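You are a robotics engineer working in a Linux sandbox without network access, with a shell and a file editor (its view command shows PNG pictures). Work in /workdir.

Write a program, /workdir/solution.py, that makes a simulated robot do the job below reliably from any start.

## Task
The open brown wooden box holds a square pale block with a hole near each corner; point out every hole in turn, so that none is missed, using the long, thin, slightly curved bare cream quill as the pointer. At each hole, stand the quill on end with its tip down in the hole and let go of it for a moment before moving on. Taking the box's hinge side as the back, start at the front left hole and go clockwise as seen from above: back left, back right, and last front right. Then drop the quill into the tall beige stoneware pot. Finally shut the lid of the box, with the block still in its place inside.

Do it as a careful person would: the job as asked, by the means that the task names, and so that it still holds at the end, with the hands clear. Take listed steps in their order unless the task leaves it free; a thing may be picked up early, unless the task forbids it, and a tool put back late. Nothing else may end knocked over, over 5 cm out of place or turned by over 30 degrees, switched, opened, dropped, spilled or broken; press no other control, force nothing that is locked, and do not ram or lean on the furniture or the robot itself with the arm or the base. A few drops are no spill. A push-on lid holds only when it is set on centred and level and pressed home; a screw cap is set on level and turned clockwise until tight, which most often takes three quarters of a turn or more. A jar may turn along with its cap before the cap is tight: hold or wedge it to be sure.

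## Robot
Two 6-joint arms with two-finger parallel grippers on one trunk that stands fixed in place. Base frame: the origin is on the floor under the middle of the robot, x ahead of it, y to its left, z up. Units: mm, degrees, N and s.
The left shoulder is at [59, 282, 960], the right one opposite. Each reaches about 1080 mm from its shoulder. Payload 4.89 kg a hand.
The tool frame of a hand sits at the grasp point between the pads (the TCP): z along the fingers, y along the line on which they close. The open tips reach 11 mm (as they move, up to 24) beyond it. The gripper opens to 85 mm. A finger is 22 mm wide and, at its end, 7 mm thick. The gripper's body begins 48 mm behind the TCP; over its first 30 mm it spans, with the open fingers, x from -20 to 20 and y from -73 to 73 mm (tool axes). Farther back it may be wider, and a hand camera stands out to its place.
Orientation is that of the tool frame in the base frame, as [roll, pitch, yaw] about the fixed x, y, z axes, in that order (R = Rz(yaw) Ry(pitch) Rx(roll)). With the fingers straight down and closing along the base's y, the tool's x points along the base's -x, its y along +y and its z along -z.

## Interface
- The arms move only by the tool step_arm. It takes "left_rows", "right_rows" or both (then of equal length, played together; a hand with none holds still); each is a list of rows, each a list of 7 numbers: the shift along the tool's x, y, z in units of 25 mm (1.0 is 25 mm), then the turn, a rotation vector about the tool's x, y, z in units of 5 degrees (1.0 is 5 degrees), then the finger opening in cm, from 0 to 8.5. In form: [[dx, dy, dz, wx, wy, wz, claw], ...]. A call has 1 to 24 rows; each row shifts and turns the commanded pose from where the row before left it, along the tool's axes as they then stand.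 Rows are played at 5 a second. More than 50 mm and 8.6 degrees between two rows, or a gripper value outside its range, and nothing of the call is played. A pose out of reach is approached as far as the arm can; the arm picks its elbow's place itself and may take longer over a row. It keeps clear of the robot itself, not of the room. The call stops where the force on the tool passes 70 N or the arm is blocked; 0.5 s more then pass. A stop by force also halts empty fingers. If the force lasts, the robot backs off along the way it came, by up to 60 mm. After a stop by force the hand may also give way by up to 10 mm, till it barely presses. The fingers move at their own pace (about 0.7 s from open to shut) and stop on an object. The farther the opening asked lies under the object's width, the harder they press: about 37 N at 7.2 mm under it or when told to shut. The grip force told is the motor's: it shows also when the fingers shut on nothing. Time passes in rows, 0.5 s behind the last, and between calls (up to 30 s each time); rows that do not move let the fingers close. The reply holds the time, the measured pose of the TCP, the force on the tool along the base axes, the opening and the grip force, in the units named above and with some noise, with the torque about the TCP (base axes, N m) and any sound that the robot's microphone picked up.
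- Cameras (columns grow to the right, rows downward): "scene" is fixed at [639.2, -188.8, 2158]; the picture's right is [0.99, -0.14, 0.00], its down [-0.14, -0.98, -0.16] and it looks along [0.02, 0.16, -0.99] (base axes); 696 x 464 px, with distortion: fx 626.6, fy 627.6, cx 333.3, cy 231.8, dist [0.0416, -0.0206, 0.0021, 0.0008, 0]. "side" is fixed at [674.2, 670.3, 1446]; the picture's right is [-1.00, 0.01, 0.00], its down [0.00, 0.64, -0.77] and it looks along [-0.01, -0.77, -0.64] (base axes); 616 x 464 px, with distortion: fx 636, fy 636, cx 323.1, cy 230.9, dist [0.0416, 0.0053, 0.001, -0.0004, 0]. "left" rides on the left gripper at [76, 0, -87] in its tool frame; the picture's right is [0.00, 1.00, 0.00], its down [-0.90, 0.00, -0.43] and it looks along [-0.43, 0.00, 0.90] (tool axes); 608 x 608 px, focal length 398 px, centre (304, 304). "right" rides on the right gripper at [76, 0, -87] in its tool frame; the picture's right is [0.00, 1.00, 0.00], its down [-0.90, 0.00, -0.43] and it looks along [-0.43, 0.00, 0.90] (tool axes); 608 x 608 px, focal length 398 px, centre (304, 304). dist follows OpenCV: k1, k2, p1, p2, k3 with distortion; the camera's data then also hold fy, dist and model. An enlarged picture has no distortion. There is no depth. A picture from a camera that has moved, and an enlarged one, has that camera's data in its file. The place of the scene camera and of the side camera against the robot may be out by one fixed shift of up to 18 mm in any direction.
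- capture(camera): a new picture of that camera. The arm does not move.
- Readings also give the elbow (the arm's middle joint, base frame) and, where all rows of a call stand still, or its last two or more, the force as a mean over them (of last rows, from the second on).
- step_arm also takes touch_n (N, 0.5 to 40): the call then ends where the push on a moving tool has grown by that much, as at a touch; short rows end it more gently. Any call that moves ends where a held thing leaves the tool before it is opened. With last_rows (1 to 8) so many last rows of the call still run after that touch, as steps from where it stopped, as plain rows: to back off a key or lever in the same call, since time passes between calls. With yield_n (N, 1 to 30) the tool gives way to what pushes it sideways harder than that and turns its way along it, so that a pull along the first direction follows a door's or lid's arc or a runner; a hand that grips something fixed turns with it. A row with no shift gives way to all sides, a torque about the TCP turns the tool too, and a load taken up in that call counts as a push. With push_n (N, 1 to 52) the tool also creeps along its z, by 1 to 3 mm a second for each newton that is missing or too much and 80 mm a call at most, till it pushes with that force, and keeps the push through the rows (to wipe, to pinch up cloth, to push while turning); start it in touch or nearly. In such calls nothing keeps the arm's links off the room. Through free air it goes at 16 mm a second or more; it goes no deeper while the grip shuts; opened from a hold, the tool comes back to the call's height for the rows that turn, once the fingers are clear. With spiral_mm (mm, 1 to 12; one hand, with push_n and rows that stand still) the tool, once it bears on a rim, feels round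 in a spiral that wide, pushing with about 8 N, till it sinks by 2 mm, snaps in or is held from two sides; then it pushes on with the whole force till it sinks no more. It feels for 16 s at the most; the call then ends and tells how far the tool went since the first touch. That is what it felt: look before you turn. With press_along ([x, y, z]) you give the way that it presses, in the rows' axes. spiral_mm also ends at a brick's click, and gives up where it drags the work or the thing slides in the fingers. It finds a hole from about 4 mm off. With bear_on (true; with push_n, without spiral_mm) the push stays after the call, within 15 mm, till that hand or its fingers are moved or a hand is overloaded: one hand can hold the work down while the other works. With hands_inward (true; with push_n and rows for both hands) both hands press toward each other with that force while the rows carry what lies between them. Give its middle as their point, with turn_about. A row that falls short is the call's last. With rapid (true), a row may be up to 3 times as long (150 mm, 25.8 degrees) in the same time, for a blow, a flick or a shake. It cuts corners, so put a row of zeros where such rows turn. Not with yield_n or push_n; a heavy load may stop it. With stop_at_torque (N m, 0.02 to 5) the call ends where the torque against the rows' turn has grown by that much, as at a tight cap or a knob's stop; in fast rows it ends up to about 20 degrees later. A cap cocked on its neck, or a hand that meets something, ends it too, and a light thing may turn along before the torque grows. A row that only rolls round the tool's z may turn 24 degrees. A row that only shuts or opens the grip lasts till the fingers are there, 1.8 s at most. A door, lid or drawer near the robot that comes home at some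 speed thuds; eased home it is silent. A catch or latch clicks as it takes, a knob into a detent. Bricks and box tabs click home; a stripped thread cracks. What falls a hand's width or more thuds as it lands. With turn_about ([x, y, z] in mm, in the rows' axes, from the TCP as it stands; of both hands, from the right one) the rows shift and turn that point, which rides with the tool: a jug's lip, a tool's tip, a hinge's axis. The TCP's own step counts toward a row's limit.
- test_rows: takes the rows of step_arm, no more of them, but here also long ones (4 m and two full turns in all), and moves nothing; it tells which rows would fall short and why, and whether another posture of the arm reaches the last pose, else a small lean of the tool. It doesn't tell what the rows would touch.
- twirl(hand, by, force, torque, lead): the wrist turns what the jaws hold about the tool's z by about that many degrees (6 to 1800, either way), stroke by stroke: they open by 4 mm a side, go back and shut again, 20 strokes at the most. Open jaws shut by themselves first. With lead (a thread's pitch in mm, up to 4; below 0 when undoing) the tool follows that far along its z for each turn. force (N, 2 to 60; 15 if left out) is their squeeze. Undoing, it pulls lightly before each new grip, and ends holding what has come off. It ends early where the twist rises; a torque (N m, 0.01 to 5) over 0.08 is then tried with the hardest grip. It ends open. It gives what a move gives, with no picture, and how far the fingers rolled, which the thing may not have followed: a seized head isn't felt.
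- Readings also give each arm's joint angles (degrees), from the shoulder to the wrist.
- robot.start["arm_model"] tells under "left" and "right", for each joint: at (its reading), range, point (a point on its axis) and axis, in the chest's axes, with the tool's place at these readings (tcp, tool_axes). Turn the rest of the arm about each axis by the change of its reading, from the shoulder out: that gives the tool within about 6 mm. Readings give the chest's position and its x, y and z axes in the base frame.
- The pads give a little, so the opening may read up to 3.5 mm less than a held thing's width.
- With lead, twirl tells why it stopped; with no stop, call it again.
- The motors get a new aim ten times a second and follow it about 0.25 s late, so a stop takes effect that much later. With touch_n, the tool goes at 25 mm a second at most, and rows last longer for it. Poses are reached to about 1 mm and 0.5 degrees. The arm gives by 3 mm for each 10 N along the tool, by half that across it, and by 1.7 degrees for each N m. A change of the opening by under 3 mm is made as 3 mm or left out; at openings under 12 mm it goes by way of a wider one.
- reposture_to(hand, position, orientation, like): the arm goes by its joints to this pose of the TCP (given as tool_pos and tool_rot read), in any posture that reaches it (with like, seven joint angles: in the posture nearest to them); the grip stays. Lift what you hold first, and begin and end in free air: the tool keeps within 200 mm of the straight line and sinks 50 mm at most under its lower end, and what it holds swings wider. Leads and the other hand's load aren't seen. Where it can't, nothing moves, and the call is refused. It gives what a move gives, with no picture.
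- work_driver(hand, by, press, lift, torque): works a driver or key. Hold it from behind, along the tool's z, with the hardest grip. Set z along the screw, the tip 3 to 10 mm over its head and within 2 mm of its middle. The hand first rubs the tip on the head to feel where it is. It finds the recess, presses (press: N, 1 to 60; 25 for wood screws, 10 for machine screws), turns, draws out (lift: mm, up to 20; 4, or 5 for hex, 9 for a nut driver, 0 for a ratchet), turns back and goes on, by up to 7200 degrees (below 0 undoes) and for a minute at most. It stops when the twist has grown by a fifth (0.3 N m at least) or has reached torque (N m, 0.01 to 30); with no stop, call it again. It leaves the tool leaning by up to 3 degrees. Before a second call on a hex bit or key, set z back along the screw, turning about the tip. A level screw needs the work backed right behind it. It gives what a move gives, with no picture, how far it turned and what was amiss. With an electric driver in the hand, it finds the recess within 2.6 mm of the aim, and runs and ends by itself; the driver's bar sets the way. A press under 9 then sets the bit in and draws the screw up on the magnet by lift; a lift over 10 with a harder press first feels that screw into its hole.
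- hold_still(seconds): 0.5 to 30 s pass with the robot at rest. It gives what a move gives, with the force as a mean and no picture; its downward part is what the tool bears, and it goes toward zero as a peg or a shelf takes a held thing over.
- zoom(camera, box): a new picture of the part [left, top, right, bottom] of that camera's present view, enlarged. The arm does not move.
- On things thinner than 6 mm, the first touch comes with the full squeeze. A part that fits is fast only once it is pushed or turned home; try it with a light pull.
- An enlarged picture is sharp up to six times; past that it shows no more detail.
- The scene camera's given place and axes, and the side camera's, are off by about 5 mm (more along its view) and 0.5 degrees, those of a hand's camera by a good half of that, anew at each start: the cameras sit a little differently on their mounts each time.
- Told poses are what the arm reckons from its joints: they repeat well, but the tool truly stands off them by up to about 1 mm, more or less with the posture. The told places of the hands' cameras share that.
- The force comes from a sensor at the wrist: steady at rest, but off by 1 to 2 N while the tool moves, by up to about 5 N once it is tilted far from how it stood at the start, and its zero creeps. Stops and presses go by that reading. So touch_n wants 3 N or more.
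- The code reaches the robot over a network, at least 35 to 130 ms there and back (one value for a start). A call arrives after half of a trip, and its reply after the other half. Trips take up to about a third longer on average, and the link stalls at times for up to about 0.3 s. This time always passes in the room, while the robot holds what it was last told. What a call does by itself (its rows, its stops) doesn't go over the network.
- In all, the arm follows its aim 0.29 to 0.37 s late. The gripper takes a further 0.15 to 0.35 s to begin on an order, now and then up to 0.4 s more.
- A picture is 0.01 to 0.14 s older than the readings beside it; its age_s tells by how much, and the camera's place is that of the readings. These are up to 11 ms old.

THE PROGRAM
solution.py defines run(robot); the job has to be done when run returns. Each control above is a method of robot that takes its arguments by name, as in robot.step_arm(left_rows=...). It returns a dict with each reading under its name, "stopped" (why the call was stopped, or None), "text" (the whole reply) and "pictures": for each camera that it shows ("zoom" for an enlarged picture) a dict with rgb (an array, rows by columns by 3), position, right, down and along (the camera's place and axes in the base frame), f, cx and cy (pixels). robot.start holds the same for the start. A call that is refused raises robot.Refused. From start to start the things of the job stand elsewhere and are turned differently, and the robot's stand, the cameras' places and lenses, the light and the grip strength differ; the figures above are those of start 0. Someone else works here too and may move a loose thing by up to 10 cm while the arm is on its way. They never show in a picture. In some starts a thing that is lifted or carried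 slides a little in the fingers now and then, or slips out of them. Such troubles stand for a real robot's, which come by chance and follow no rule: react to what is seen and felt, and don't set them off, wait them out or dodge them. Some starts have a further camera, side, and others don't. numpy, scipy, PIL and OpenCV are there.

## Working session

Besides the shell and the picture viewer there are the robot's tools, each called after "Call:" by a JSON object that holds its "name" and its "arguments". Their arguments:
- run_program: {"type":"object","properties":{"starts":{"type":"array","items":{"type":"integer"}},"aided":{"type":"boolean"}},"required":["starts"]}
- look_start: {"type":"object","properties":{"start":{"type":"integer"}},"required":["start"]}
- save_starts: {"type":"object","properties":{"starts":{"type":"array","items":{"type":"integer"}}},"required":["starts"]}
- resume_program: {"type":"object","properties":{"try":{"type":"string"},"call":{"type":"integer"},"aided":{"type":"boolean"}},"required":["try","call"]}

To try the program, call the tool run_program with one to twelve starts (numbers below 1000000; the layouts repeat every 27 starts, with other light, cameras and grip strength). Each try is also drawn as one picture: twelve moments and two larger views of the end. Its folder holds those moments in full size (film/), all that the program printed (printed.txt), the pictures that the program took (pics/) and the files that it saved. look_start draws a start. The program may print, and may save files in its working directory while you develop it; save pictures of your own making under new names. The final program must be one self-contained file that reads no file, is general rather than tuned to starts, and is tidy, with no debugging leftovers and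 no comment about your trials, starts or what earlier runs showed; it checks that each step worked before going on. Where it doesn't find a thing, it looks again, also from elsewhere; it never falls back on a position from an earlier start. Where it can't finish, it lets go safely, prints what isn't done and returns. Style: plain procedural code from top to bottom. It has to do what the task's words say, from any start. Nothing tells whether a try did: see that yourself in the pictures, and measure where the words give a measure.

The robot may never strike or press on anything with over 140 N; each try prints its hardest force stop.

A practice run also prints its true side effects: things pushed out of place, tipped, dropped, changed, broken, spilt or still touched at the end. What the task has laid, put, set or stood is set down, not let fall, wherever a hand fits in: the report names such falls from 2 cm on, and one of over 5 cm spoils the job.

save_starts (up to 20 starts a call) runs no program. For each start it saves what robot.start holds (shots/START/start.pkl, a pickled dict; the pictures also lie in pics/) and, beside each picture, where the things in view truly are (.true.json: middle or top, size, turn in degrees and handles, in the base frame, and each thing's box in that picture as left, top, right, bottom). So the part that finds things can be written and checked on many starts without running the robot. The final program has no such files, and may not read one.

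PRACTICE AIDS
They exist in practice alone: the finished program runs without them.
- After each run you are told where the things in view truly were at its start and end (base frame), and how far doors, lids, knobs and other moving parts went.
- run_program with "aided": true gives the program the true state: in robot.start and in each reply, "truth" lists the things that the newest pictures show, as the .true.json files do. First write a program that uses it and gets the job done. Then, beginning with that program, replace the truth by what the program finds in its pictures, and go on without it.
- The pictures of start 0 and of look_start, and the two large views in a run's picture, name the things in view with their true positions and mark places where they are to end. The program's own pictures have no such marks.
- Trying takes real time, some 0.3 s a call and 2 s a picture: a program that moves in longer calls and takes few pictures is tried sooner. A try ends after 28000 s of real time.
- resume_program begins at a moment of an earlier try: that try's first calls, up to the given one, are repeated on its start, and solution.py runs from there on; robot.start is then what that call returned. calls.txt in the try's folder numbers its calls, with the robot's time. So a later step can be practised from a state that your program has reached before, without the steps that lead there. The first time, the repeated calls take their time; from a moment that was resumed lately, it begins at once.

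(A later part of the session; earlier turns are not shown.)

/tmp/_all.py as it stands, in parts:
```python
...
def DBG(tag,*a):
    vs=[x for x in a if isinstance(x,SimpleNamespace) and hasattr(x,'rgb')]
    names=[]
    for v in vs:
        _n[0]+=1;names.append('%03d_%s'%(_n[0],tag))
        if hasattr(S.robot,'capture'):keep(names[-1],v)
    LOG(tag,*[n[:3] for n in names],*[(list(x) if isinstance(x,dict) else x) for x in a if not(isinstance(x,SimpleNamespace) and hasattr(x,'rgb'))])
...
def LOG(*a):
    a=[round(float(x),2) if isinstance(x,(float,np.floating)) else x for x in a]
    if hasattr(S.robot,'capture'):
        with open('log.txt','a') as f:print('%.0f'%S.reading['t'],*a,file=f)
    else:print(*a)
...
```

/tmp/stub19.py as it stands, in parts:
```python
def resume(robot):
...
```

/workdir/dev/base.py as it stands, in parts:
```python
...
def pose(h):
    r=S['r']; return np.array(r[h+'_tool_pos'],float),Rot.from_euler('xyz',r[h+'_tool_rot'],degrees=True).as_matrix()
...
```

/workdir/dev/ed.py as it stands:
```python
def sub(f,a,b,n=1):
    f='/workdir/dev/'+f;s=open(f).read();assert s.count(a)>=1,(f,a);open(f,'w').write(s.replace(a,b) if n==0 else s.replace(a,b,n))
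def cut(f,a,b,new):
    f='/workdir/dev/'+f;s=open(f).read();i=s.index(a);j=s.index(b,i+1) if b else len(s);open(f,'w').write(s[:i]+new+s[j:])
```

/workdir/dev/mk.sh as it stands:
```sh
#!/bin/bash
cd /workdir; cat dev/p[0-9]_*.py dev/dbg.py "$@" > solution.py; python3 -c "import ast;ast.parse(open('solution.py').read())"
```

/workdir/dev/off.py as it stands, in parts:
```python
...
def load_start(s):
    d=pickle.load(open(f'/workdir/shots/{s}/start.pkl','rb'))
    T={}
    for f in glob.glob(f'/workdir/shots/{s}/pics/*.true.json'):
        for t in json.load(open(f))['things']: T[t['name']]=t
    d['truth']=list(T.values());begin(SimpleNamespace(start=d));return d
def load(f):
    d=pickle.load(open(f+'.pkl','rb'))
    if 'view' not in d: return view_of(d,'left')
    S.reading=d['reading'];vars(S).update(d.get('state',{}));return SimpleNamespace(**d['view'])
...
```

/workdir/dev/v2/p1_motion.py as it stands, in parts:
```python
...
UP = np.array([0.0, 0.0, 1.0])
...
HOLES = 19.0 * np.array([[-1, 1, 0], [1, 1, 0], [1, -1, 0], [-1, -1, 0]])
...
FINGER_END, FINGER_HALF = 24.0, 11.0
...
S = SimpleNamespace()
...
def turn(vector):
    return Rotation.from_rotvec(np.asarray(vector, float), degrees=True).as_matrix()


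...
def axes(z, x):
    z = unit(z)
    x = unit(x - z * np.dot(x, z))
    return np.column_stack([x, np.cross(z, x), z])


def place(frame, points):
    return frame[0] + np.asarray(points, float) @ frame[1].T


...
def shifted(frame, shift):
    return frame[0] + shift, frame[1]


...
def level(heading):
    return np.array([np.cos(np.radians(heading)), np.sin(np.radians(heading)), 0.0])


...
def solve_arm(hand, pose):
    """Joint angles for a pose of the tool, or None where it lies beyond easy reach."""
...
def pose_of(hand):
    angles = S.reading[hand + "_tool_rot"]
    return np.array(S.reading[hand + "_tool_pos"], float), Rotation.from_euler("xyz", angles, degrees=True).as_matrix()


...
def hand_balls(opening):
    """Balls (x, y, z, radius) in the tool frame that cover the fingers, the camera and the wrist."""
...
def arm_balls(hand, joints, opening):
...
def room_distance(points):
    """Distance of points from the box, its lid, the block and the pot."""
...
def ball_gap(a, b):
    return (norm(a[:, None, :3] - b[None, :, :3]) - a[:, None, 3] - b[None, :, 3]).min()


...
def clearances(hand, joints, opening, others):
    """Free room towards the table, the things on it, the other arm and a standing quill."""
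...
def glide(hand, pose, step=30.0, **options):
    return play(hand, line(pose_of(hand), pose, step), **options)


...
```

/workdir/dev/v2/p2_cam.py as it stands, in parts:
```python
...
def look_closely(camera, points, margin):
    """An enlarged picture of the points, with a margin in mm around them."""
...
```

```bash
cd /workdir; cat /tmp/e5.py; cat /tmp/e4.py | head -50; cat runs/044_start60019/printed.txt; ls runs/044_start60019/pics | tail -60 | tr '\n' ' '; ls runs/047_start60019 | head -30
```

```text
import sys; sys.path.insert(0,'dev')
from ed import *
sub('p1_motion.py','''        if S.holder == hand and not holds(hand):''','''        if S.holder == hand and (not holds(hand) or "left the tool" in str(stopped)):''')
import sys; sys.path.insert(0,'dev')
from ed import *
sub('p7_end.py','''            set_fingers(hand, 85)
            travel(hand, pose)
            if leans_in_pot''','''            if norm(pose_of(OTHER[hand])[0] - S.pot) < 150:
                travel(OTHER[hand], S.home[OTHER[hand]])
            set_fingers(hand, 85)
            travel(hand, pose)
            if leans_in_pot''')
cut('p6_holes.py','def measure_grasp(','def tip_in_box','''def measure_grasp(hand, with_tip):
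    """See with both cameras how the quill sits in the fingers. If that can't be made out, lay it down.

    Its tip shows only above the box, and it counts as slid lengthwise only as far as both cameras agree.
    """
    tool, guess = pose_of(hand), held_quill()
    stations = np.arange(QUILL_LENGTH)
    station = stations[norm(place(S.grasp, quill_line(stations)) - [0, 0, GRIP_DEPTH + 5]).argmin()]
    pinched = place(tool, place(S.grasp, quill_line(station)) * [1, 0, 1])
    known = ties(station, pinched, [25, 2, 25], tool[1]) + [(station, pinched, guess[1][:, 0], 1.0)]
    views = both_views(hand, place(guess, quill_line([0, station])), 33 if with_tip else 18)
    quill, traces = measure_quill(views, guess, (25, 4, 32, 0), known, False)
    points = place(quill, quill_line(stations))
    DBG('grasp', *views, 'moved', compose(inverse(tool), quill)[0] - S.grasp[0], 'pinch', local(tool, place(quill, quill_line(station))), [(float(t.seen), float(t.open)) for t in traces])
    if any(t.seen < min(45, 0.45 * t.open) for t in traces) or slab_distance(tool, *PADS, points).min() > 6:
        lay_down(None)
        raise Trouble("the quill isn't seen in the fingers")
    S.grasp = compose(inverse(tool), quill)
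    if with_tip:
        tips = [trace(view, quill, (1, 1, 1, 20)).ends.get(0.0, quill[0]) for view in views]
        slide_grasp(np.median([0, *local(quill, tips)[:, 0]]))
        LOG('tips', local(quill, tips)[:, 0])
    if norm(points - place(guess, quill_line(stations))).max() > 8:
        raise Trouble(SHIFTED)


''')
sub('p6_holes.py','measure_grasp(hand, (25, 4, 8, 0), True)','measure_grasp(hand, True)')
sub('p6_holes.py','measure_grasp(hand, (10, 2, 4, 0), False)','measure_grasp(hand, False)')
sub('p1_motion.py','''FINGER_END, FINGER_HALF = 24.0, 11.0
''','''FINGER_END, FINGER_HALF = 24.0, 11.0
PADS = [-FINGER_HALF, -2, -14], [FINGER_HALF, 2, FINGER_END]
''')
sub('p1_motion.py','''SLIPPED, MISSED = "the quill has left the fingers", "the fingers missed the quill"
''','''SLIPPED, SHIFTED, MISSED = "the quill has left the fingers", "the quill has shifted", "the fingers missed the quill"
''')
sub('p7_end.py','(SLIPPED, MISSED)','(SLIPPED, SHIFTED, MISSED)')
sub('p7_end.py','''        lift_out(S.holder)
        lay_down(None)''','''        lay_down(None)''')
s=open('dev/p6_holes.py').read()
i=s.index('def tip_in_box');j=s.index('def insert')
Trouble: the block isn't seen to stay down as the quill is lifted
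Trouble: the block isn't seen to stay down as the quill is lifted
Trouble: the quill doesn't stand in the hole
Trouble: the quill doesn't stand in the hole
Trouble: the quill doesn't stand in the hole
Not done (the quill doesn't stand in the hole): dropping the quill into the pot, shutting the lid.
143_zoom.json 143_zoom.png 144_zoom.json 144_zoom.png 151_zoom.json 151_zoom.png 152_zoom.json 152_zoom.png 160_zoom.json 160_zoom.png 162_zoom.json 162_zoom.png 163_zoom.json 163_zoom.png 170_zoom.json 170_zoom.png 171_zoom.json 171_zoom.png 178_zoom.json 178_zoom.png 186_zoom.json 186_zoom.png 187_zoom.json 187_zoom.png 188_zoom.json 188_zoom.png 192_left.json 192_left.png 193_zoom.json 193_zoom.png 203_zoom.json 203_zoom.png 211_zoom.json 211_zoom.png 212_zoom.json 212_zoom.png 215_zoom.json 215_zoom.png 218_zoom.json 218_zoom.png 221_zoom.json 221_zoom.png 224_zoom.json 224_zoom.png 229_zoom.json 229_zoom.png 230_zoom.json 230_zoom.png 233_zoom.json 233_zoom.png 235_zoom.json 235_zoom.png 239_zoom.json 239_zoom.png 242_zoom.json 242_zoom.png 246_zoom.json 246_zoom.png 247_zoom.json 247_zoom.png 001_stand.pkl
001_stand.png
002_stand.pkl
002_stand.png
003_stand.pkl
003_stand.png
004_before.pkl
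004_before.png
005_pinched.pkl
005_pinched.png
006_half.pkl
006_half.png
007_up.pkl
007_up.png
008_out.pkl
008_out.png
calls.txt
film
film.png
log.txt
pics
printed.txt
solution.py
```

```bash
cd /workdir; cat dev/mont.py; P=runs/044_start60019/pics; python3 dev/mont.py 3 500 0.8 $P/143_zoom.png $P/144_zoom.png $P/151_zoom.png $P/160_zoom.png $P/162_zoom.png $P/163_zoom.png; cat runs/047_start60019/log.txt | cut -c1-200; sed -n '/^def resume/,$p' runs/047_start60019/solution.py | cut -c1-200 | tail -40
```

```text
import sys,cv2,numpy as np
def mont(fs,out='/tmp/m.png',cols=3,size=608,gain=1.0):
    ims=[]
    for f in fs:
        im=cv2.imread(f) if isinstance(f,str) else f
        s=size/max(im.shape[:2]);im=cv2.resize(im,None,fx=s,fy=s,interpolation=cv2.INTER_AREA if s<1 else cv2.INTER_CUBIC)
        if gain!=1: im=(255*(im/255.)**(1/gain)).astype(np.uint8)
        c=np.zeros((size,size,3),np.uint8);c[:im.shape[0],:im.shape[1]]=im[:size,:size]
        if isinstance(f,str):cv2.putText(c,f[-34:],(4,14),0,.45,(0,255,255),1)
        ims.append(c)
    while len(ims)%cols:ims.append(np.zeros_like(ims[0]))
    cv2.imwrite(out,np.vstack([np.hstack(ims[i:i+cols]) for i in range(0,len(ims),cols)]))
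if __name__=='__main__':
    mont(sys.argv[4:],cols=int(sys.argv[1]),size=int(sys.argv[2]),gain=float(sys.argv[3]))
284 stand 001 002 [  1.48   0.34 -11.54] [-0.22  0.06  0.97] [(63.0, 64.5, [120.0]), (97.0, 107.0, [])]
284 stand 003
284 TRUTH [('curved lo', [750.0, 182.0, 829.0], 157.0, 102), ('second ji', [763.0, 179.0, 771.0], -92.0, None)]
284 stand [-71.38 -13.98 127.7 ] | left F [0.2, 1.1, 0.3] w 36.0 0.1
284 [-52.13 -12.72  91.76] [[-0.46  0.    0.89]
 [-0.11  0.99 -0.06]
 [-0.88 -0.12 -0.46]]
291 before 004
291 TRUTH [('curved lo', [750.0, 182.0, 829.0], 157.0, 102), ('second ji', [763.0, 179.0, 771.0], -92.0, None)]
291 before [-52.28 -12.88  91.8 ] | left F [0.1, 0.6, 1.4] w 28.1 0.0
295 pinched | left F [0.8, 0.4, 1.4] w 3.5 21.8
295 pinched 005
295 TRUTH [('curved lo', [750.0, 181.0, 829.0], 159.0, 103), ('second ji', [763.0, 179.0, 771.0], -92.0, None)]
295 pinched [-52.38 -12.98  91.8 ] | left F [0.8, 0.4, 1.4] w 3.5 21.8
296 half 006
296 TRUTH [('curved lo', [756.0, 181.0, 831.0], 148.0, 97), ('second ji', [763.0, 179.0, 771.0], -92.0, None)]
296 half [-42.48 -13.28  94.9 ] | left F [0.4, 0.4, 0.7] w 3.5 21.9
298 up 007
298 TRUTH [('curved lo', [763.0, 179.0, 832.0], 93.0, 90), ('second ji', [763.0, 178.0, 771.0], -91.0, None)]
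298 up [-29.18 -14.98  98.  ] | left F [0.8, 0.3, 0.0] w 3.5 22.2
301 out 008
301 TRUTH [('curved lo', [763.0, 179.0, 859.0], 94.0, 90), ('second ji', [763.0, 178.0, 771.0], -91.0, None)]
301 out [-29.38 -14.98 124.9 ] | left F [-0.3, 0.4, 0.2] w 3.5 22.3
def resume(robot):
    import base64,zlib
    base,st=pickle.loads(zlib.decompress(base64.b64decode("eJzNVmtsFFUUHrrdPghgQR4ClRrUUnlZqJBGkJlkIwNs3FAeLTZLy+zubWfa3Z3tzkxtawsN0tINg9X0CikJWKAoEIImKFFpMmtNUKMkQiMkREQwIUbAtgSJYKHemTsz3W132TQx0fujP
    r=robot.hold_still(seconds=0.5)
    pics={c:robot.capture(camera=c)['pictures'][c] for c in HANDS}
    begin(SimpleNamespace(start={**r,**base,'pictures':pics}))
    S.robot=robot
    vars(S).update(st)
    S.opening={h:float(round(r[h+'_gripper_width'])) if r[h+'_gripper_width']<84 else 85.0 for h in HANDS}

def snap(tag,hand='left'):
    v=look_closely('right',place(S.block,HOLES[S.hole]),14)
    DBG(tag,v);r=S.robot.capture(camera='right')
    LOG('TRUTH',[(x['name'][:9],x.get('centre',x.get('top')),x['yaw'],x.get('tilt')) for x in r['truth'] if x['name'] in('curved long quill','second jig hole')]);say(hand,tag,pose_of(hand)[0]-S.block[
def run(robot):
    resume(robot)
    S.opening={'left':GRIP_OPENING+8,'right':85.0}
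    hand='left';S.hole=3;S.worker=hand;S.standing=seated(3)[0]
    measure_standing(hand)
    snap('stand')
    goal='pot'
    grips = list(standing_grips(S.standing, (S.worker, OTHER[S.worker])))
    hand, pose, _ = next((grip for grip in grips if suits(grip[0], grip[2], goal)), grips[0])
    LOG(pose[0]-S.block[0],pose[1])
    set_fingers(hand, GRIP_OPENING)
    travel(hand, shifted(pose, -40 * pose[1][:, 2]))
    glide(hand, pose, step=8, rest=2)
    snap('before')
    pinch(hand, compose(inverse(pose), S.standing), -45 * pose[1][:, 2])
    snap('pinched')
    hole, heading = place(S.block, HOLES[S.hole]), heading_of(pose[1][:, 2])
    inside, outside = (upright_pose(S.grasp, hole + height * UP, heading) for height in (2 - HOLE_DEPTH, SKIM))
    way=line(pose_of(hand), inside, 4)
    play(hand,way[:len(way)//2]);snap('half')
    play(hand,way[len(way)//2:]);snap('up')
    play(hand, line(inside, outside, 3), rest=2);snap('out')
```

View /tmp/m.png

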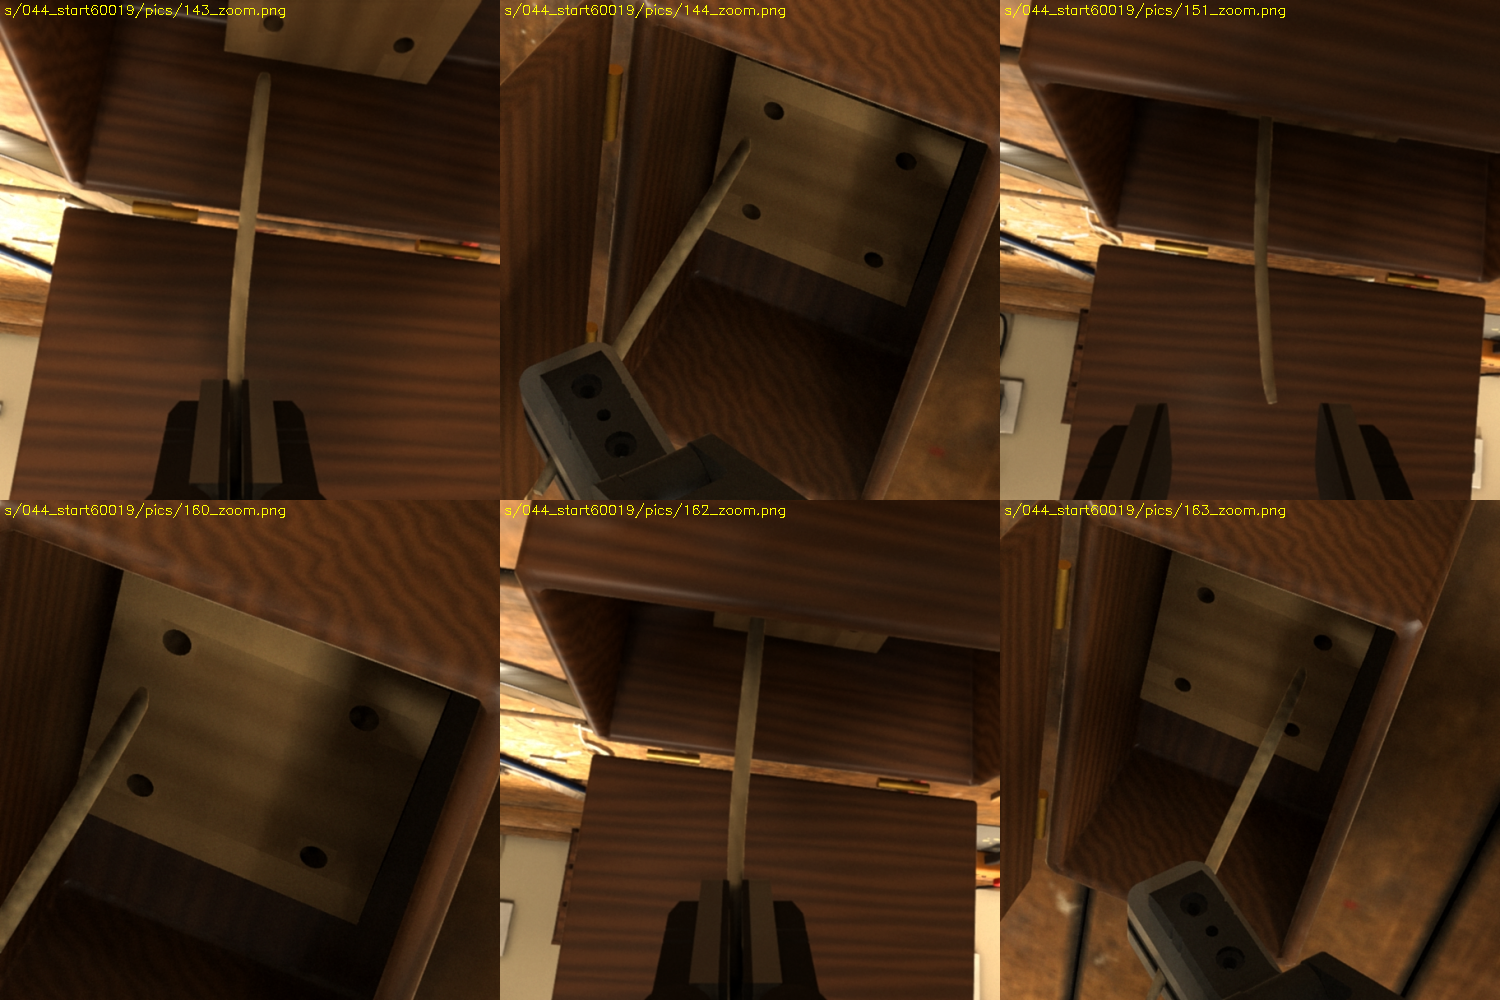

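```bash
cd /workdir; P=runs/044_start60019/pics; python3 dev/mont.py 3 500 1.3 $P/170_zoom.png $P/171_zoom.png $P/178_zoom.png $P/186_zoom.png $P/187_zoom.png $P/188_zoom.png  $P/203_zoom.png $P/211_zoom.png $P/212_zoom.png
```

```text
(no output)
```

View /tmp/m.png

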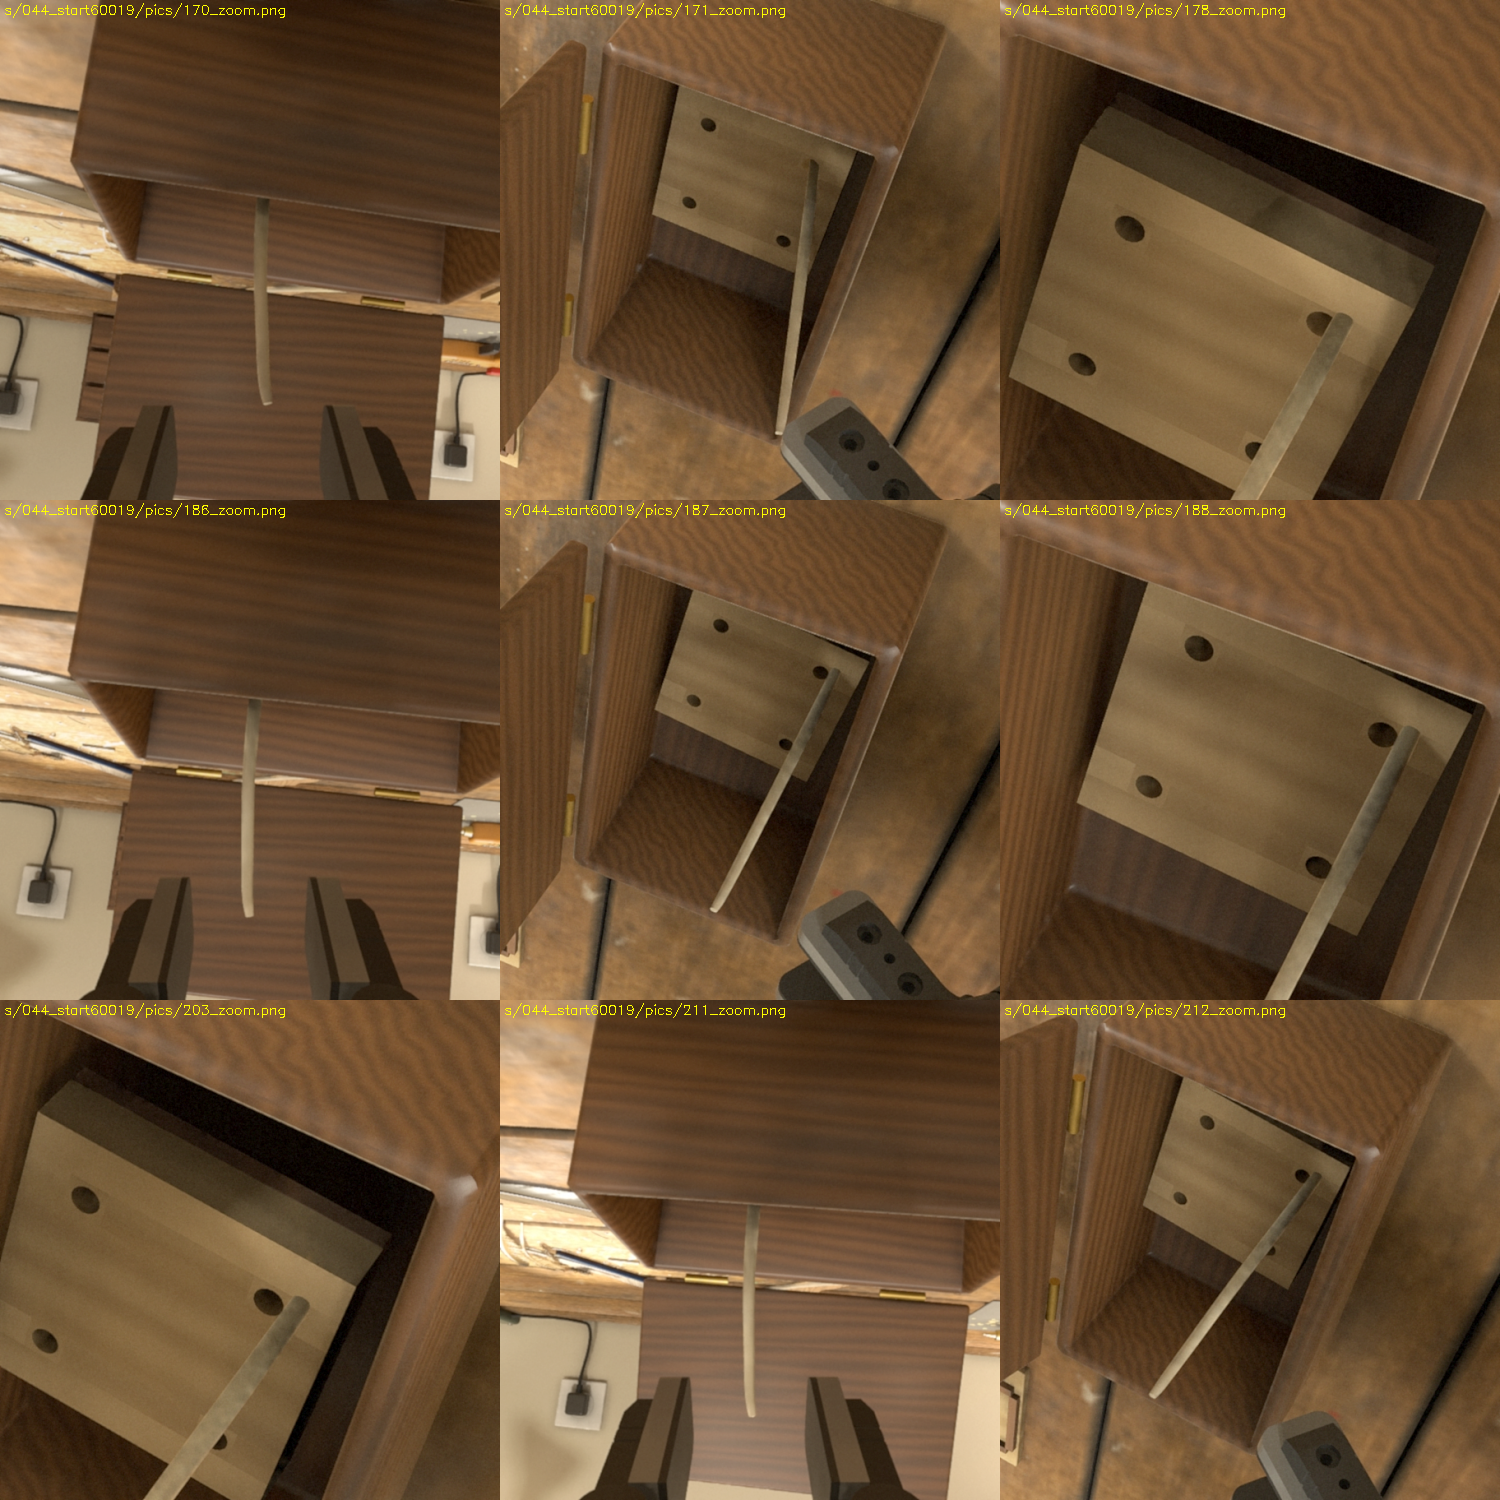

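```bash
cd /workdir; cat > /tmp/x1.py <<'EOF'

def tr(tag,hand='left',pic=False):
    r=S.robot.capture(camera='right')
    T={x['name']:x for x in r['truth']}
    q=T.get('curved long quill');b=[x for n,x in T.items() if 'jig' in n and 'hole' not in n]
    LOG(tag,'Q',q and (q['centre'],q['yaw'],q['tilt']),'B',[(x['name'][:8],x.get('centre'),x['yaw'],x.get('tilt')) for x in b],'F',S.reading[hand+'_force'],'M',S.reading[hand+'_moment'],'tcp',pose_of(hand)[0]-S.block[0])
    if pic:DBG(tag,look_closely('right',place(S.block,HOLES),22))
def about(pose,pivot,vec):
    R=turn(vec);return pivot+R@(pose[0]-pivot),R@pose[1]
def run(robot):
    resume(robot)
    hand='left';S.opening={'left':1.0,'right':85.0};S.hole=3;S.worker=hand;S.standing=None
    LOG([x['name'] for x in robot.capture(camera='right')['truth']])
    tr('start',pic=True)
    hole=place(S.block,HOLES[3]);pivot=hole-6*UP
    p0=pose_of(hand)
    up=about(p0,pivot,[0,12,0]);glide(hand,up,step=4,rest=2);tr('upright',pic=True)
    hi=shifted(up,6*UP);glide(hand,hi,step=2,rest=2);tr('lift6',pic=True)
    S.reading=robot.hold_still(seconds=20);tr('waited')
    for k in range(2):
        for a in (20,-20):
            glide(hand,about(hi,pivot,[0,0,a]),step=8,rest=1);tr('twist%d'%a)
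    glide(hand,hi,step=8);tr('mid',pic=True)
    for k in range(2):
        for v in ([12,0,0],[-12,0,0],[0,10,0],[0,-12,0]):
            glide(hand,about(hi,pivot,v),step=8,rest=1);tr('tilt%s'%v)
    glide(hand,hi,step=8);tr('mid',pic=True)
    glide(hand,shifted(hi,12*UP),step=3);tr('up',pic=True)
EOF
bash dev/mk.sh /tmp/stub19.py /tmp/x1.py
```

```text
(no output)
```

Call:
{"name": "resume_program", "arguments": {"try": "044_start60019", "call": 145, "aided": true}}

```text
start 60019: the program ran to its end; ended at 353 s after 47 calls; force stops 0; side effects: quill upright curved is still touched; picture: runs/051_start60019/film.png
truly, at the start (base frame, mm): curved long quill middle [689.0, -204.0, 762.0], turned -173.0 degrees; first jig hole top [761.0, 219.0, 771.0], turned -90.0 degrees; third jig hole top [799.0, 219.0, 771.0], turned -90.0 degrees; fourth jig hole top [799.0, 181.0, 771.0], turned -90.0 degrees; second jig hole top [761.0, 181.0, 771.0], turned -90.0 degrees; stoneware feather pot middle [675.0, -120.0, 822.0], turned 76.0 degrees; chair box lid middle [832.0, 200.0, 882.0], turned to 92.1 degrees (shut 0.0, open 105.0)
truly, at the end (base frame, mm): curved long quill middle [760.0, 181.0, 852.0], turned 108.0 degrees; first jig hole top [766.0, 219.0, 791.0], turned -90.0 degrees; third jig hole top [804.0, 219.0, 794.0], turned -90.0 degrees; fourth jig hole top [804.0, 181.0, 794.0], turned -90.0 degrees; second jig hole top [766.0, 181.0, 791.0], turned -90.0 degrees; stoneware feather pot middle [675.0, -120.0, 822.0], turned 76.0 degrees; chair box lid middle [834.0, 200.0, 882.0], turned to 94.2 degrees (shut 0.0, open 105.0); four-hole leg jig middle [785.0, 200.0, 796.0], turned -90.0 degrees; wooden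 chair box middle [780.0, 200.0, 795.0], turned -90.0 degrees; dark grey feather middle [932.0, 40.0, 763.0], turned 65.0 degrees; thick quill rail middle [981.0, 85.0, 762.0], turned -112.0 degrees; pencil middle [975.0, 325.0, 764.0], turned 3.0 degrees; small spotted feather middle [1010.0, 74.0, 763.0], turned 6.0 degrees; pointed clear quill tube middle [1040.0, 118.0, 762.0], turned -92.0 degrees; plywood gluing jig middle [945.0, 435.0, 765.0], turned -90.0 degrees; thin clear quill tube middle [1042.0, 49.0, 761.0], turned -54.0 degrees
truly, parts that move: chair box lid turns from 0 (shut) to 105 (open) degrees: 92.1 at the start, 92.1 to 94.2 on the way, 94.2 at the end
```

```bash
cd /workdir; cut -c1-260 runs/051_start60019/log.txt | sed 's/\.0\b//g'
```

```text
294 ['curved long quill', 'first jig hole', 'third jig hole', 'fourth jig hole', 'second jig hole', 'stoneware feather pot', 'chair box lid', 'wooden chair box', 'four-hole leg jig', 'dark grey feather', 'thick quill rail', 'pencil', 'small spotted feather', '
294 start Q ([747, 182, 832], 153, 101) B [('plywood ', [945, 435, 765], -90, 0)] F [-0.5, 0.7, 3.8] M [0.03, 0.05, -0.03] tcp [-49.97 -15.49  91.9 ]
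294 start 001
297 upright Q ([759, 182, 833], 72, 89) B [('plywood ', [945, 435, 765], -90, 0)] F [0, 0.5, 0.3] M [0.07, -0.02, 0.01] tcp [-29.17 -15.39  95.7 ]
297 upright 002
299 lift6 Q ([759, 182, 839], 72, 88) B [('plywood ', [945, 435, 765], -90, 0)] F [-0.6, 0, -0.5] M [0.03, -0.06, 0.04] tcp [-28.27 -15.29 101.4 ]
299 lift6 003
320 waited Q ([759, 182, 839], 70, 88) B [('plywood ', [945, 435, 765], -90, 0)] F [-0.7, -0.1, -0.2] M [0.03, -0.04, 0.03] tcp [-28.37 -15.29 101.4 ]
322 twist20 Q ([758, 180, 840], 88, 89) B [('plywood ', [945, 435, 765], -90, 0)] F [0.6, 0.3, 0.4] M [-0.03, 0.14, 0] tcp [-29.87 -19.79 102.9 ]
325 twist-20 Q ([758, 183, 839], 40, 86) B [('plywood ', [945, 435, 765], -90, 0)] F [-0.8, 0.6, 0] M [-0.07, 0.12, -0.04] tcp [-27.17 -11.39 101.5 ]
328 twist20 Q ([758, 180, 840], 88, 89) B [('plywood ', [945, 435, 765], -90, 0)] F [0.2, 0.1, 0.5] M [-0.01, 0.1, 0] tcp [-29.47 -19.49 102.9 ]
331 twist-20 Q ([758, 183, 839], 37, 86) B [('plywood ', [945, 435, 765], -90, 0)] F [0.9, 0, -0.7] M [-0.09, -0.06, 0] tcp [-27.17 -12.19 101.5 ]
333 mid Q ([757, 182, 839], 51, 85) B [('plywood ', [945, 435, 765], -90, 0)] F [0, 0.9, 0.2] M [-0.06, 0.06, -0.05] tcp [-28.97 -15.29 101.8 ]
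333 mid 004
335 tilt[12, 0, 0] Q ([757, 168, 839], -60, 87) B [] F [0.3, 0.2, 0.3] M [-0.01, 0.11, -0.01] tcp [-29.07 -38.39 101.1 ]
337 tilt[-12, 0, 0] Q ([758, 195, 840], 82, 86) B [('plywood ', [945, 435, 765], -90, 0)] F [-0.4, 0, 2.6] M [0.04, -0.01, 0] tcp [-28.87   6.91 101.4 ]
339 tilt[0, 10, 0] Q ([770, 182, 837], 32, 81) B [] F [-0.5, -0.2, 0.3] M [0.09, -0.01, 0.07] tcp [-10.17 -15.09 100.4 ]
341 tilt[0, -12, 0] Q ([747, 182, 837], 157, 103) B [('plywood ', [945, 435, 765], -90, 0)] F [1.1, 0.3, -0.6] M [0.01, 0.06, -0.01] tcp [-50.77 -15.29  97.4 ]
343 tilt[12, 0, 0] Q ([760, 168, 838], -101, 92) B [] F [-0.3, -0.2, -0.3] M [0.04, -0.01, 0.03] tcp [-28.67 -38.39 100.2 ]
345 tilt[-12, 0, 0] Q ([758, 195, 841], 94, 90) B [('plywood ', [945, 435, 765], -90, 0)] F [0.8, -0.7, 4] M [0.03, 0.06, 0.01] tcp [-29.97   6.41 101.9 ]
347 tilt[0, 10, 0] Q ([771, 183, 837], 32, 81) B [] F [-0.8, 0.3, 0.7] M [0.03, -0.02, 0.03] tcp [ -9.27 -14.49 100.2 ]
349 tilt[0, -12, 0] Q ([747, 181, 837], 156, 104) B [('plywood ', [945, 435, 765], -90, 0)] F [0.9, -0.3, 0] M [0.05, 0.1, 0.04] tcp [-50.87 -15.49  97.  ]
351 mid Q ([759, 182, 840], 107, 91) B [('plywood ', [945, 435, 765], -90, 0)] F [-0.4, 0.2, 0.2] M [-0.01, 0.03, 0.01] tcp [-29.57 -15.39 102.5 ]
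351 mid 005
353 up Q ([760, 181, 852], 108, 91) B [('plywood ', [945, 435, 765], -90, 0)] F [0.6, 0.3, -0.5] M [-0.01, 0.03, -0.05] tcp [-28.37 -15.99 114.3 ]
353 up 006
```

```bash
cd /workdir; cat dev/off.py; ls runs/051_start60019 | head -20; python3 - <<'EOF'
import pickle
d=pickle.load(open('/workdir/runs/051_start60019/002_upright.pkl','rb'))
print(d['state'].keys()); print(d['state']['box'],d['state']['block'],d['state']['lid'],d['reading']['left_tool_rot'])
EOF
python3 dev/mont.py 3 500 1.3 runs/051_start60019/00[1-6]*.png
```

```text
import sys;sys.path.insert(0,"/workdir/dev")
import glob,os,json
_src=''.join(open(f).read() for f in sorted(glob.glob('/workdir/dev/p[0-9]_*.py')))+open('/workdir/dev/dbg.py').read()
open('/tmp/_all.py','w').write(_src)
exec(compile(_src,'/tmp/_all.py','exec'))
def load_start(s):
    d=pickle.load(open(f'/workdir/shots/{s}/start.pkl','rb'))
    T={}
    for f in glob.glob(f'/workdir/shots/{s}/pics/*.true.json'):
        for t in json.load(open(f))['things']: T[t['name']]=t
    d['truth']=list(T.values());begin(SimpleNamespace(start=d));return d
def load(f):
    d=pickle.load(open(f+'.pkl','rb'))
    if 'view' not in d: return view_of(d,'left')
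    S.reading=d['reading'];vars(S).update(d.get('state',{}));return SimpleNamespace(**d['view'])
from mont import mont
001_start.pkl
001_start.png
002_upright.pkl
002_upright.png
003_lift6.pkl
003_lift6.png
004_mid.pkl
004_mid.png
005_mid.pkl
005_mid.png
006_up.pkl
006_up.png
calls.txt
film
film.png
log.txt
pics
printed.txt
solution.py
dict_keys(['opening', 'home', 'mount', 'table', 'lid', 'box', 'block', 'pot', 'holder', 'grasp', 'standing', 'hole', 'worker', 'lost', 'misses', 'doubtful', 'unsure', 'bias'])
(array([780.16840095, 200.59315159, 758.8048756 ]), array([[ 0.9999946 ,  0.00328632,  0.        ],
       [-0.00328632,  0.9999946 ,  0.        ],
       [ 0.        ,  0.        ,  1.        ]])) (array([780.66937483, 200.09412736, 782.0048756 ]), array([[ 0.9999981 , -0.00194966,  0.        ],
       [ 0.00194966,  0.9999981 ,  0.        ],
       [ 0.        ,  0.        ,  1.        ]])) 93.0 [-168.4, 50.5, -169.4]
```

View /tmp/m.png

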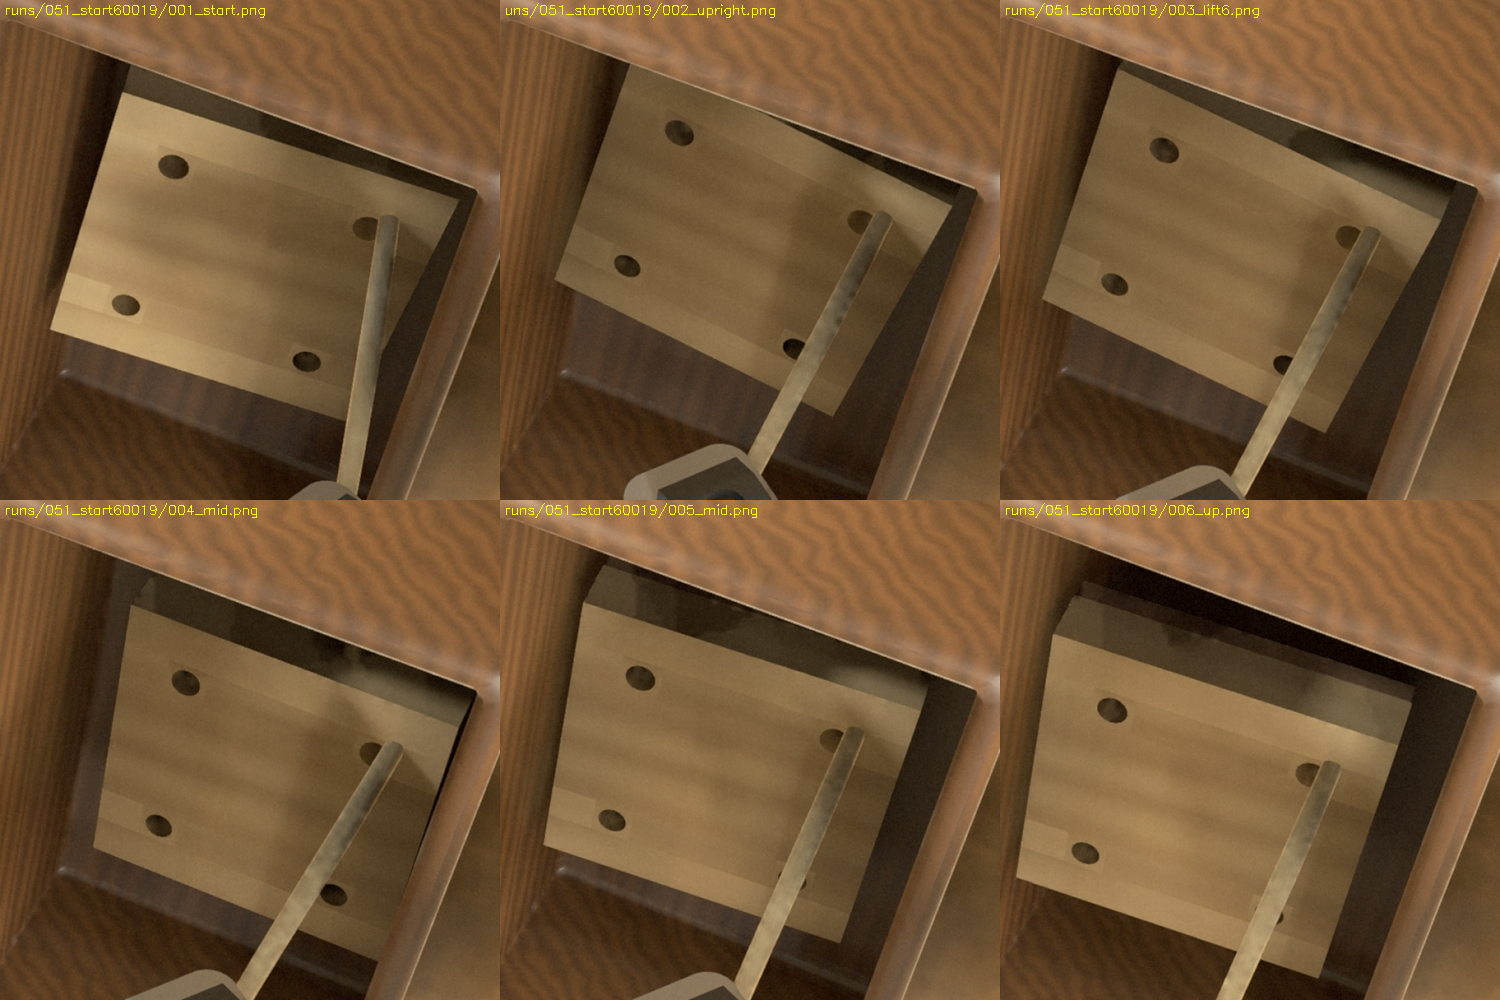

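```bash
cd /workdir; cat > /tmp/g1.py <<'EOF'
exec(open('/workdir/dev/off.py').read())
load_start(60019);v=load('runs/051_start60019/002_upright')
S.holder=None
base=pose_of('left');hb=hand_balls(1)
blk=S.block
def search(hole,lift,dh=0):
    off=S.block[1]@(HOLES[hole]-HOLES[3]);tip=place(blk,HOLES[hole])
    R=turn(dh*UP);wp=shifted(base,off+lift*UP);wp=(tip+R@(wp[0]-tip),R@wp[1])
    others=np.vstack([arm_balls('left',solve_arm('left',shifted(wp,h*UP)),1)[0] for h in (0,15)])
    q=np.column_stack([tip+np.arange(0,125,6)[:,None]*UP+lift*UP,np.full(21,3.)])
    others=np.vstack([others,q])
    res=[]
    S.block=shifted(blk,-500*UP)
    for x,y,sl,az,roll in itertools.product((-22,-11,0,11,22),(-24,-12,0,12),range(10,61,10),range(15,121,15),range(0,360,30)):
        d=level(az);z=d*np.sin(np.radians(sl))-UP*np.cos(np.radians(sl))
        O=axes(z,-UP)@turn(roll*UP)
        p=(place(blk,[x,y,lift])-FINGER_END*z+4*UP,O)
        P=place(p,hb[:,:3]);room=(room_distance(P)-hb[:,3]).min()
        if room<-4:continue
        g=ball_gap(np.column_stack([P,hb[:,3]]),others)
        if g<-4:continue
        j=solve_arm('right',p)
        if j is None:continue
        c=clearances('right',j,1,others)
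        res.append((round(min(c[0]-10,c[1],c[2]),1),x,y,sl,az,roll,c[:3].round()))
    S.block=blk
    res.sort(key=lambda r:-r[0]);return res[:2]
for lift in (0,18,30):
  for hole in range(4):
    for dh in (0,-40):
      print(lift,hole,dh,search(hole,lift,dh))
EOF
time python3 /tmp/g1.py 2>&1 | sed 's/np.float64//g;s/array//g'
```

```text
0 0 0 [((-1.5), -11, 0, 30, 75, 30, ([22., -1., -1.])), ((-1.8), 22, -12, 30, 45, 0, ([23., -2., -0.]))]
0 0 -40 [((1.0), 11, -12, 20, 45, 0, ([24.,  1.,  2.])), ((-0.2), -11, -24, 10, 75, 30, ([25., -0.,  3.]))]
0 1 0 []
0 1 -40 [((-0.4), -11, -12, 20, 75, 30, ([23., -0.,  1.])), ((-0.5), 0, 0, 30, 60, 30, ([22., -1., 10.]))]
0 2 0 []
0 2 -40 []
0 3 0 []
0 3 -40 []
18 0 0 [((6.0), 0, -24, 30, 60, 180, ([41.,  6., 14.])), ((5.5), 0, -24, 30, 60, 0, ([41.,  6.,  6.]))]
18 0 -40 [((9.0), 11, -12, 30, 45, 180, ([41.,  9., 12.])), ((8.5), 11, -24, 30, 30, 0, ([41.,  9., 11.]))]
18 1 0 [((0.4), 0, -24, 30, 60, 30, ([40.,  0.,  1.])), ((0.4), 0, -24, 30, 75, 30, ([40.,  0.,  6.]))]
18 1 -40 [((8.5), 11, -24, 30, 45, 0, ([41.,  8., 13.])), ((8.5), 11, -24, 30, 45, 180, ([41.,  8., 10.]))]
18 2 0 []
18 2 -40 [((-0.9), 0, -24, 40, 75, 0, ([39.,  2., -1.])), ((-1.7), -11, -24, 30, 45, 210, ([40.,  0., -2.]))]
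18 3 0 [((1.9), 0, -24, 40, 75, 180, ([39.,  2.,  2.])), ((-0.2), 11, -24, 40, 60, 180, ([39.,  3., -0.]))]
18 3 -40 [((2.6), 11, -24, 40, 60, 180, ([39.,  3.,  3.])), ((2.2), 0, -24, 40, 60, 180, ([39.,  2.,  2.]))]
30 0 0 [((10.8), 0, -24, 30, 60, 180, ([53., 11., 14.])), ((9.6), 11, -24, 40, 45, 180, ([51., 10., 14.]))]
30 0 -40 [((15.0), 11, -24, 30, 45, 0, ([53., 15., 18.])), ((15.0), 11, -24, 30, 45, 180, ([53., 15., 23.]))]
30 1 0 [((5.7), -11, -24, 30, 75, 210, ([52.,  6.,  6.])), ((4.7), -11, -24, 40, 45, 210, ([50.,  5., 11.]))]
30 1 -40 [((13.1), 11, -24, 30, 45, 0, ([53., 15., 13.])), ((12.5), -11, -12, 30, 75, 30, ([52., 12., 20.]))]
30 2 0 [((-1.0), -22, -24, 40, 90, 60, ([51., -1., -0.])), ((-1.2), 0, -24, 40, 90, 210, ([50., -1.,  5.]))]
30 2 -40 [((4.7), -11, -24, 40, 45, 30, ([50.,  5.,  6.])), ((4.7), -11, -24, 40, 45, 210, ([50.,  5., 12.]))]
30 3 0 [((1.9), 0, -24, 40, 75, 180, ([51.,  2.,  2.])), ((-0.2), 11, -24, 40, 60, 180, ([51.,  9., -0.]))]
30 3 -40 [((4.2), 22, -24, 30, 75, 270, ([53.,  4.,  7.])), ((3.3), 0, -24, 40, 75, 30, ([50.,  3.,  3.]))]
real	0m53.664s
user	0m53.208s
sys	0m0.076s
```

```bash
cd /workdir; for r in 048 049 050; do echo == $r; sed -n '/^def snap/,$p;/^def run/,$p' runs/${r}_start60019/solution.py | tail -32 | awk '!s[$0]++' | cut -c1-220; done; wc -l runs/04[89]_start60019/log.txt runs/050_start60019/log.txt
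```

```text
== 048
        for c in S.views:
            if c!='scene':DBG('trouble',view_of(S.robot.capture(camera=c)['pictures'][c],c))
        q=qtruth();LOG('TRUTH',q and (q['centre'],q['yaw'],q['tilt']))

def resume(robot):
    import base64,zlib
    base,st=pickle.loads(zlib.decompress(base64.b64decode("eJzNVmtsFFUUHrrdPghgQR4ClRrUUnlZqJBGkJlkIwNs3FAeLTZLy+zubWfa3Z3tzkxtawsN0tINg9X0CikJWKAoEIImKFFpMmtNUKMkQiMkREQwIUbAtgSJYKHemTsz3W132TQx0fujPXO+e8757pnz3dnG5Pf2j
    r=robot.hold_still(seconds=0.5)
    pics={c:robot.capture(camera=c)['pictures'][c] for c in HANDS}
    begin(SimpleNamespace(start={**r,**base,'pictures':pics}))
    S.robot=robot
    vars(S).update(st)
    S.opening={h:float(round(r[h+'_gripper_width'])) if r[h+'_gripper_width']<84 else 85.0 for h in HANDS}
def snap(tag,hand='left'):
    v=look_closely('right',np.vstack([place(S.block,HOLES),pose_of(hand)[0]]),20)
    DBG(tag,v);r=S.robot.capture(camera='right')
    DBG(tag,look('left'))
    LOG('TRUTH',[(x['name'][:9],x.get('centre',x.get('top')),x['yaw'],x.get('tilt')) for x in r['truth'] if x['name'] in('curved long quill','second jig hole')]);say(hand,tag,pose_of(hand)[0]-S.block[0],pose_of(hand)[1])
def run(robot):
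    resume(robot)
    S.hole=3
    snap('pinched')
== 049
    if hasattr(S.robot,'capture'):
        for c in S.views:
            if c!='scene':DBG('trouble',view_of(S.robot.capture(camera=c)['pictures'][c],c))
        q=qtruth();LOG('TRUTH',q and (q['centre'],q['yaw'],q['tilt']))

def resume(robot):
    import base64,zlib
    base,st=pickle.loads(zlib.decompress(base64.b64decode("eJzNVmtsFFUUHrrdPghgQR4ClRrUUnlZqJBGkJlkIwNs3FAeLTZLy+zubWfa3Z3tzkxtawsN0tINg9X0CikJWKAoEIImKFFpMmtNUKMkQiMkREQwIUbAtgSJYKHemTsz3W132TQx0fujPXO+e8757pnz3dnG5Pf2j
    r=robot.hold_still(seconds=0.5)
    pics={c:robot.capture(camera=c)['pictures'][c] for c in HANDS}
    begin(SimpleNamespace(start={**r,**base,'pictures':pics}))
    S.robot=robot
    vars(S).update(st)
    S.opening={h:float(round(r[h+'_gripper_width'])) if r[h+'_gripper_width']<84 else 85.0 for h in HANDS}
def state():
    r=S.robot.capture(camera='right')
    T={x['name']:x for x in r['truth']}
    q=T.get('curved long quill');h=T.get('second jig hole');b=T.get('fourth jig hole')
    return q and (q['centre'],q['yaw'],q['tilt']),h and (h['top'],h['yaw']),b and b['top'][2]
def run(robot):
    resume(robot)
    hand='left';S.opening={'left':28.0,'right':85.0}
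    base=pose_of(hand);rng=np.random.default_rng(1)
    LOG(state())
    for k in range(24):
        set_fingers(hand,1)
        s=state();LOG(k,s,S.reading['left_gripper_width'],S.reading['left_force'])
        if s[2] and s[2]>772:break
        set_fingers(hand,28)
        off=rng.normal(0,0.5,3)
        play(hand,[shifted(base,off)],rest=2)
== 050
    import base64,zlib
    base,st=pickle.loads(zlib.decompress(base64.b64decode("eJzNVmtsFFUUHrrdPghgQR4ClRrUUnlZqJBGkJlkIwNs3FAeLTZLy+zubWfa3Z3tzkxtawsN0tINg9X0CikJWKAoEIImKFFpMmtNUKMkQiMkREQwIUbAtgSJYKHemTsz3W132TQx0fujPXO+e8757pnz3dnG5Pf2j
    r=robot.hold_still(seconds=0.5)
    pics={c:robot.capture(camera=c)['pictures'][c] for c in HANDS}
    begin(SimpleNamespace(start={**r,**base,'pictures':pics}))
    S.robot=robot
    vars(S).update(st)
    S.opening={h:float(round(r[h+'_gripper_width'])) if r[h+'_gripper_width']<84 else 85.0 for h in HANDS}

def state():
    r=S.robot.zoom(camera='right',box=[250,250,352,352])
    r=r if any(x['name']=='curved long quill' for x in r['truth']) else S.robot.capture(camera='right')
    T={x['name']:x for x in r['truth']}
    q=T.get('curved long quill')
    return np.array(q['centre']+[q['yaw'],q['tilt']]) if q else np.zeros(5)
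def run(robot):
    resume(robot)
    hand='left';S.opening={'left':28.0,'right':85.0}
    base=pose_of(hand);rng=np.random.default_rng(2)
    s0=state();LOG(s0)
    set_fingers(hand,1)
    for k in range(6):
        robot.hold_still(seconds=25);s=state();LOG('hold',s-s0)
    last=s
    for k in range(70):
        set_fingers(hand,28)
        off=rng.normal(0,0.5,3)+(last-s0)[:3]*[1,1,0]*(norm((last-s0)[:2])>2.5)
        play(hand,[shifted(base,off)],rest=1)
        set_fingers(hand,1)
        s=state()
        if norm((s-last)[:3])>2.5:LOG(k,s-last,S.reading['left_gripper_width'],S.reading['left_force'],S.reading['text'][-150:])
        last=s
   6 runs/048_start60019/log.txt
  25 runs/049_start60019/log.txt
  25 runs/050_start60019/log.txt
  56 total
```

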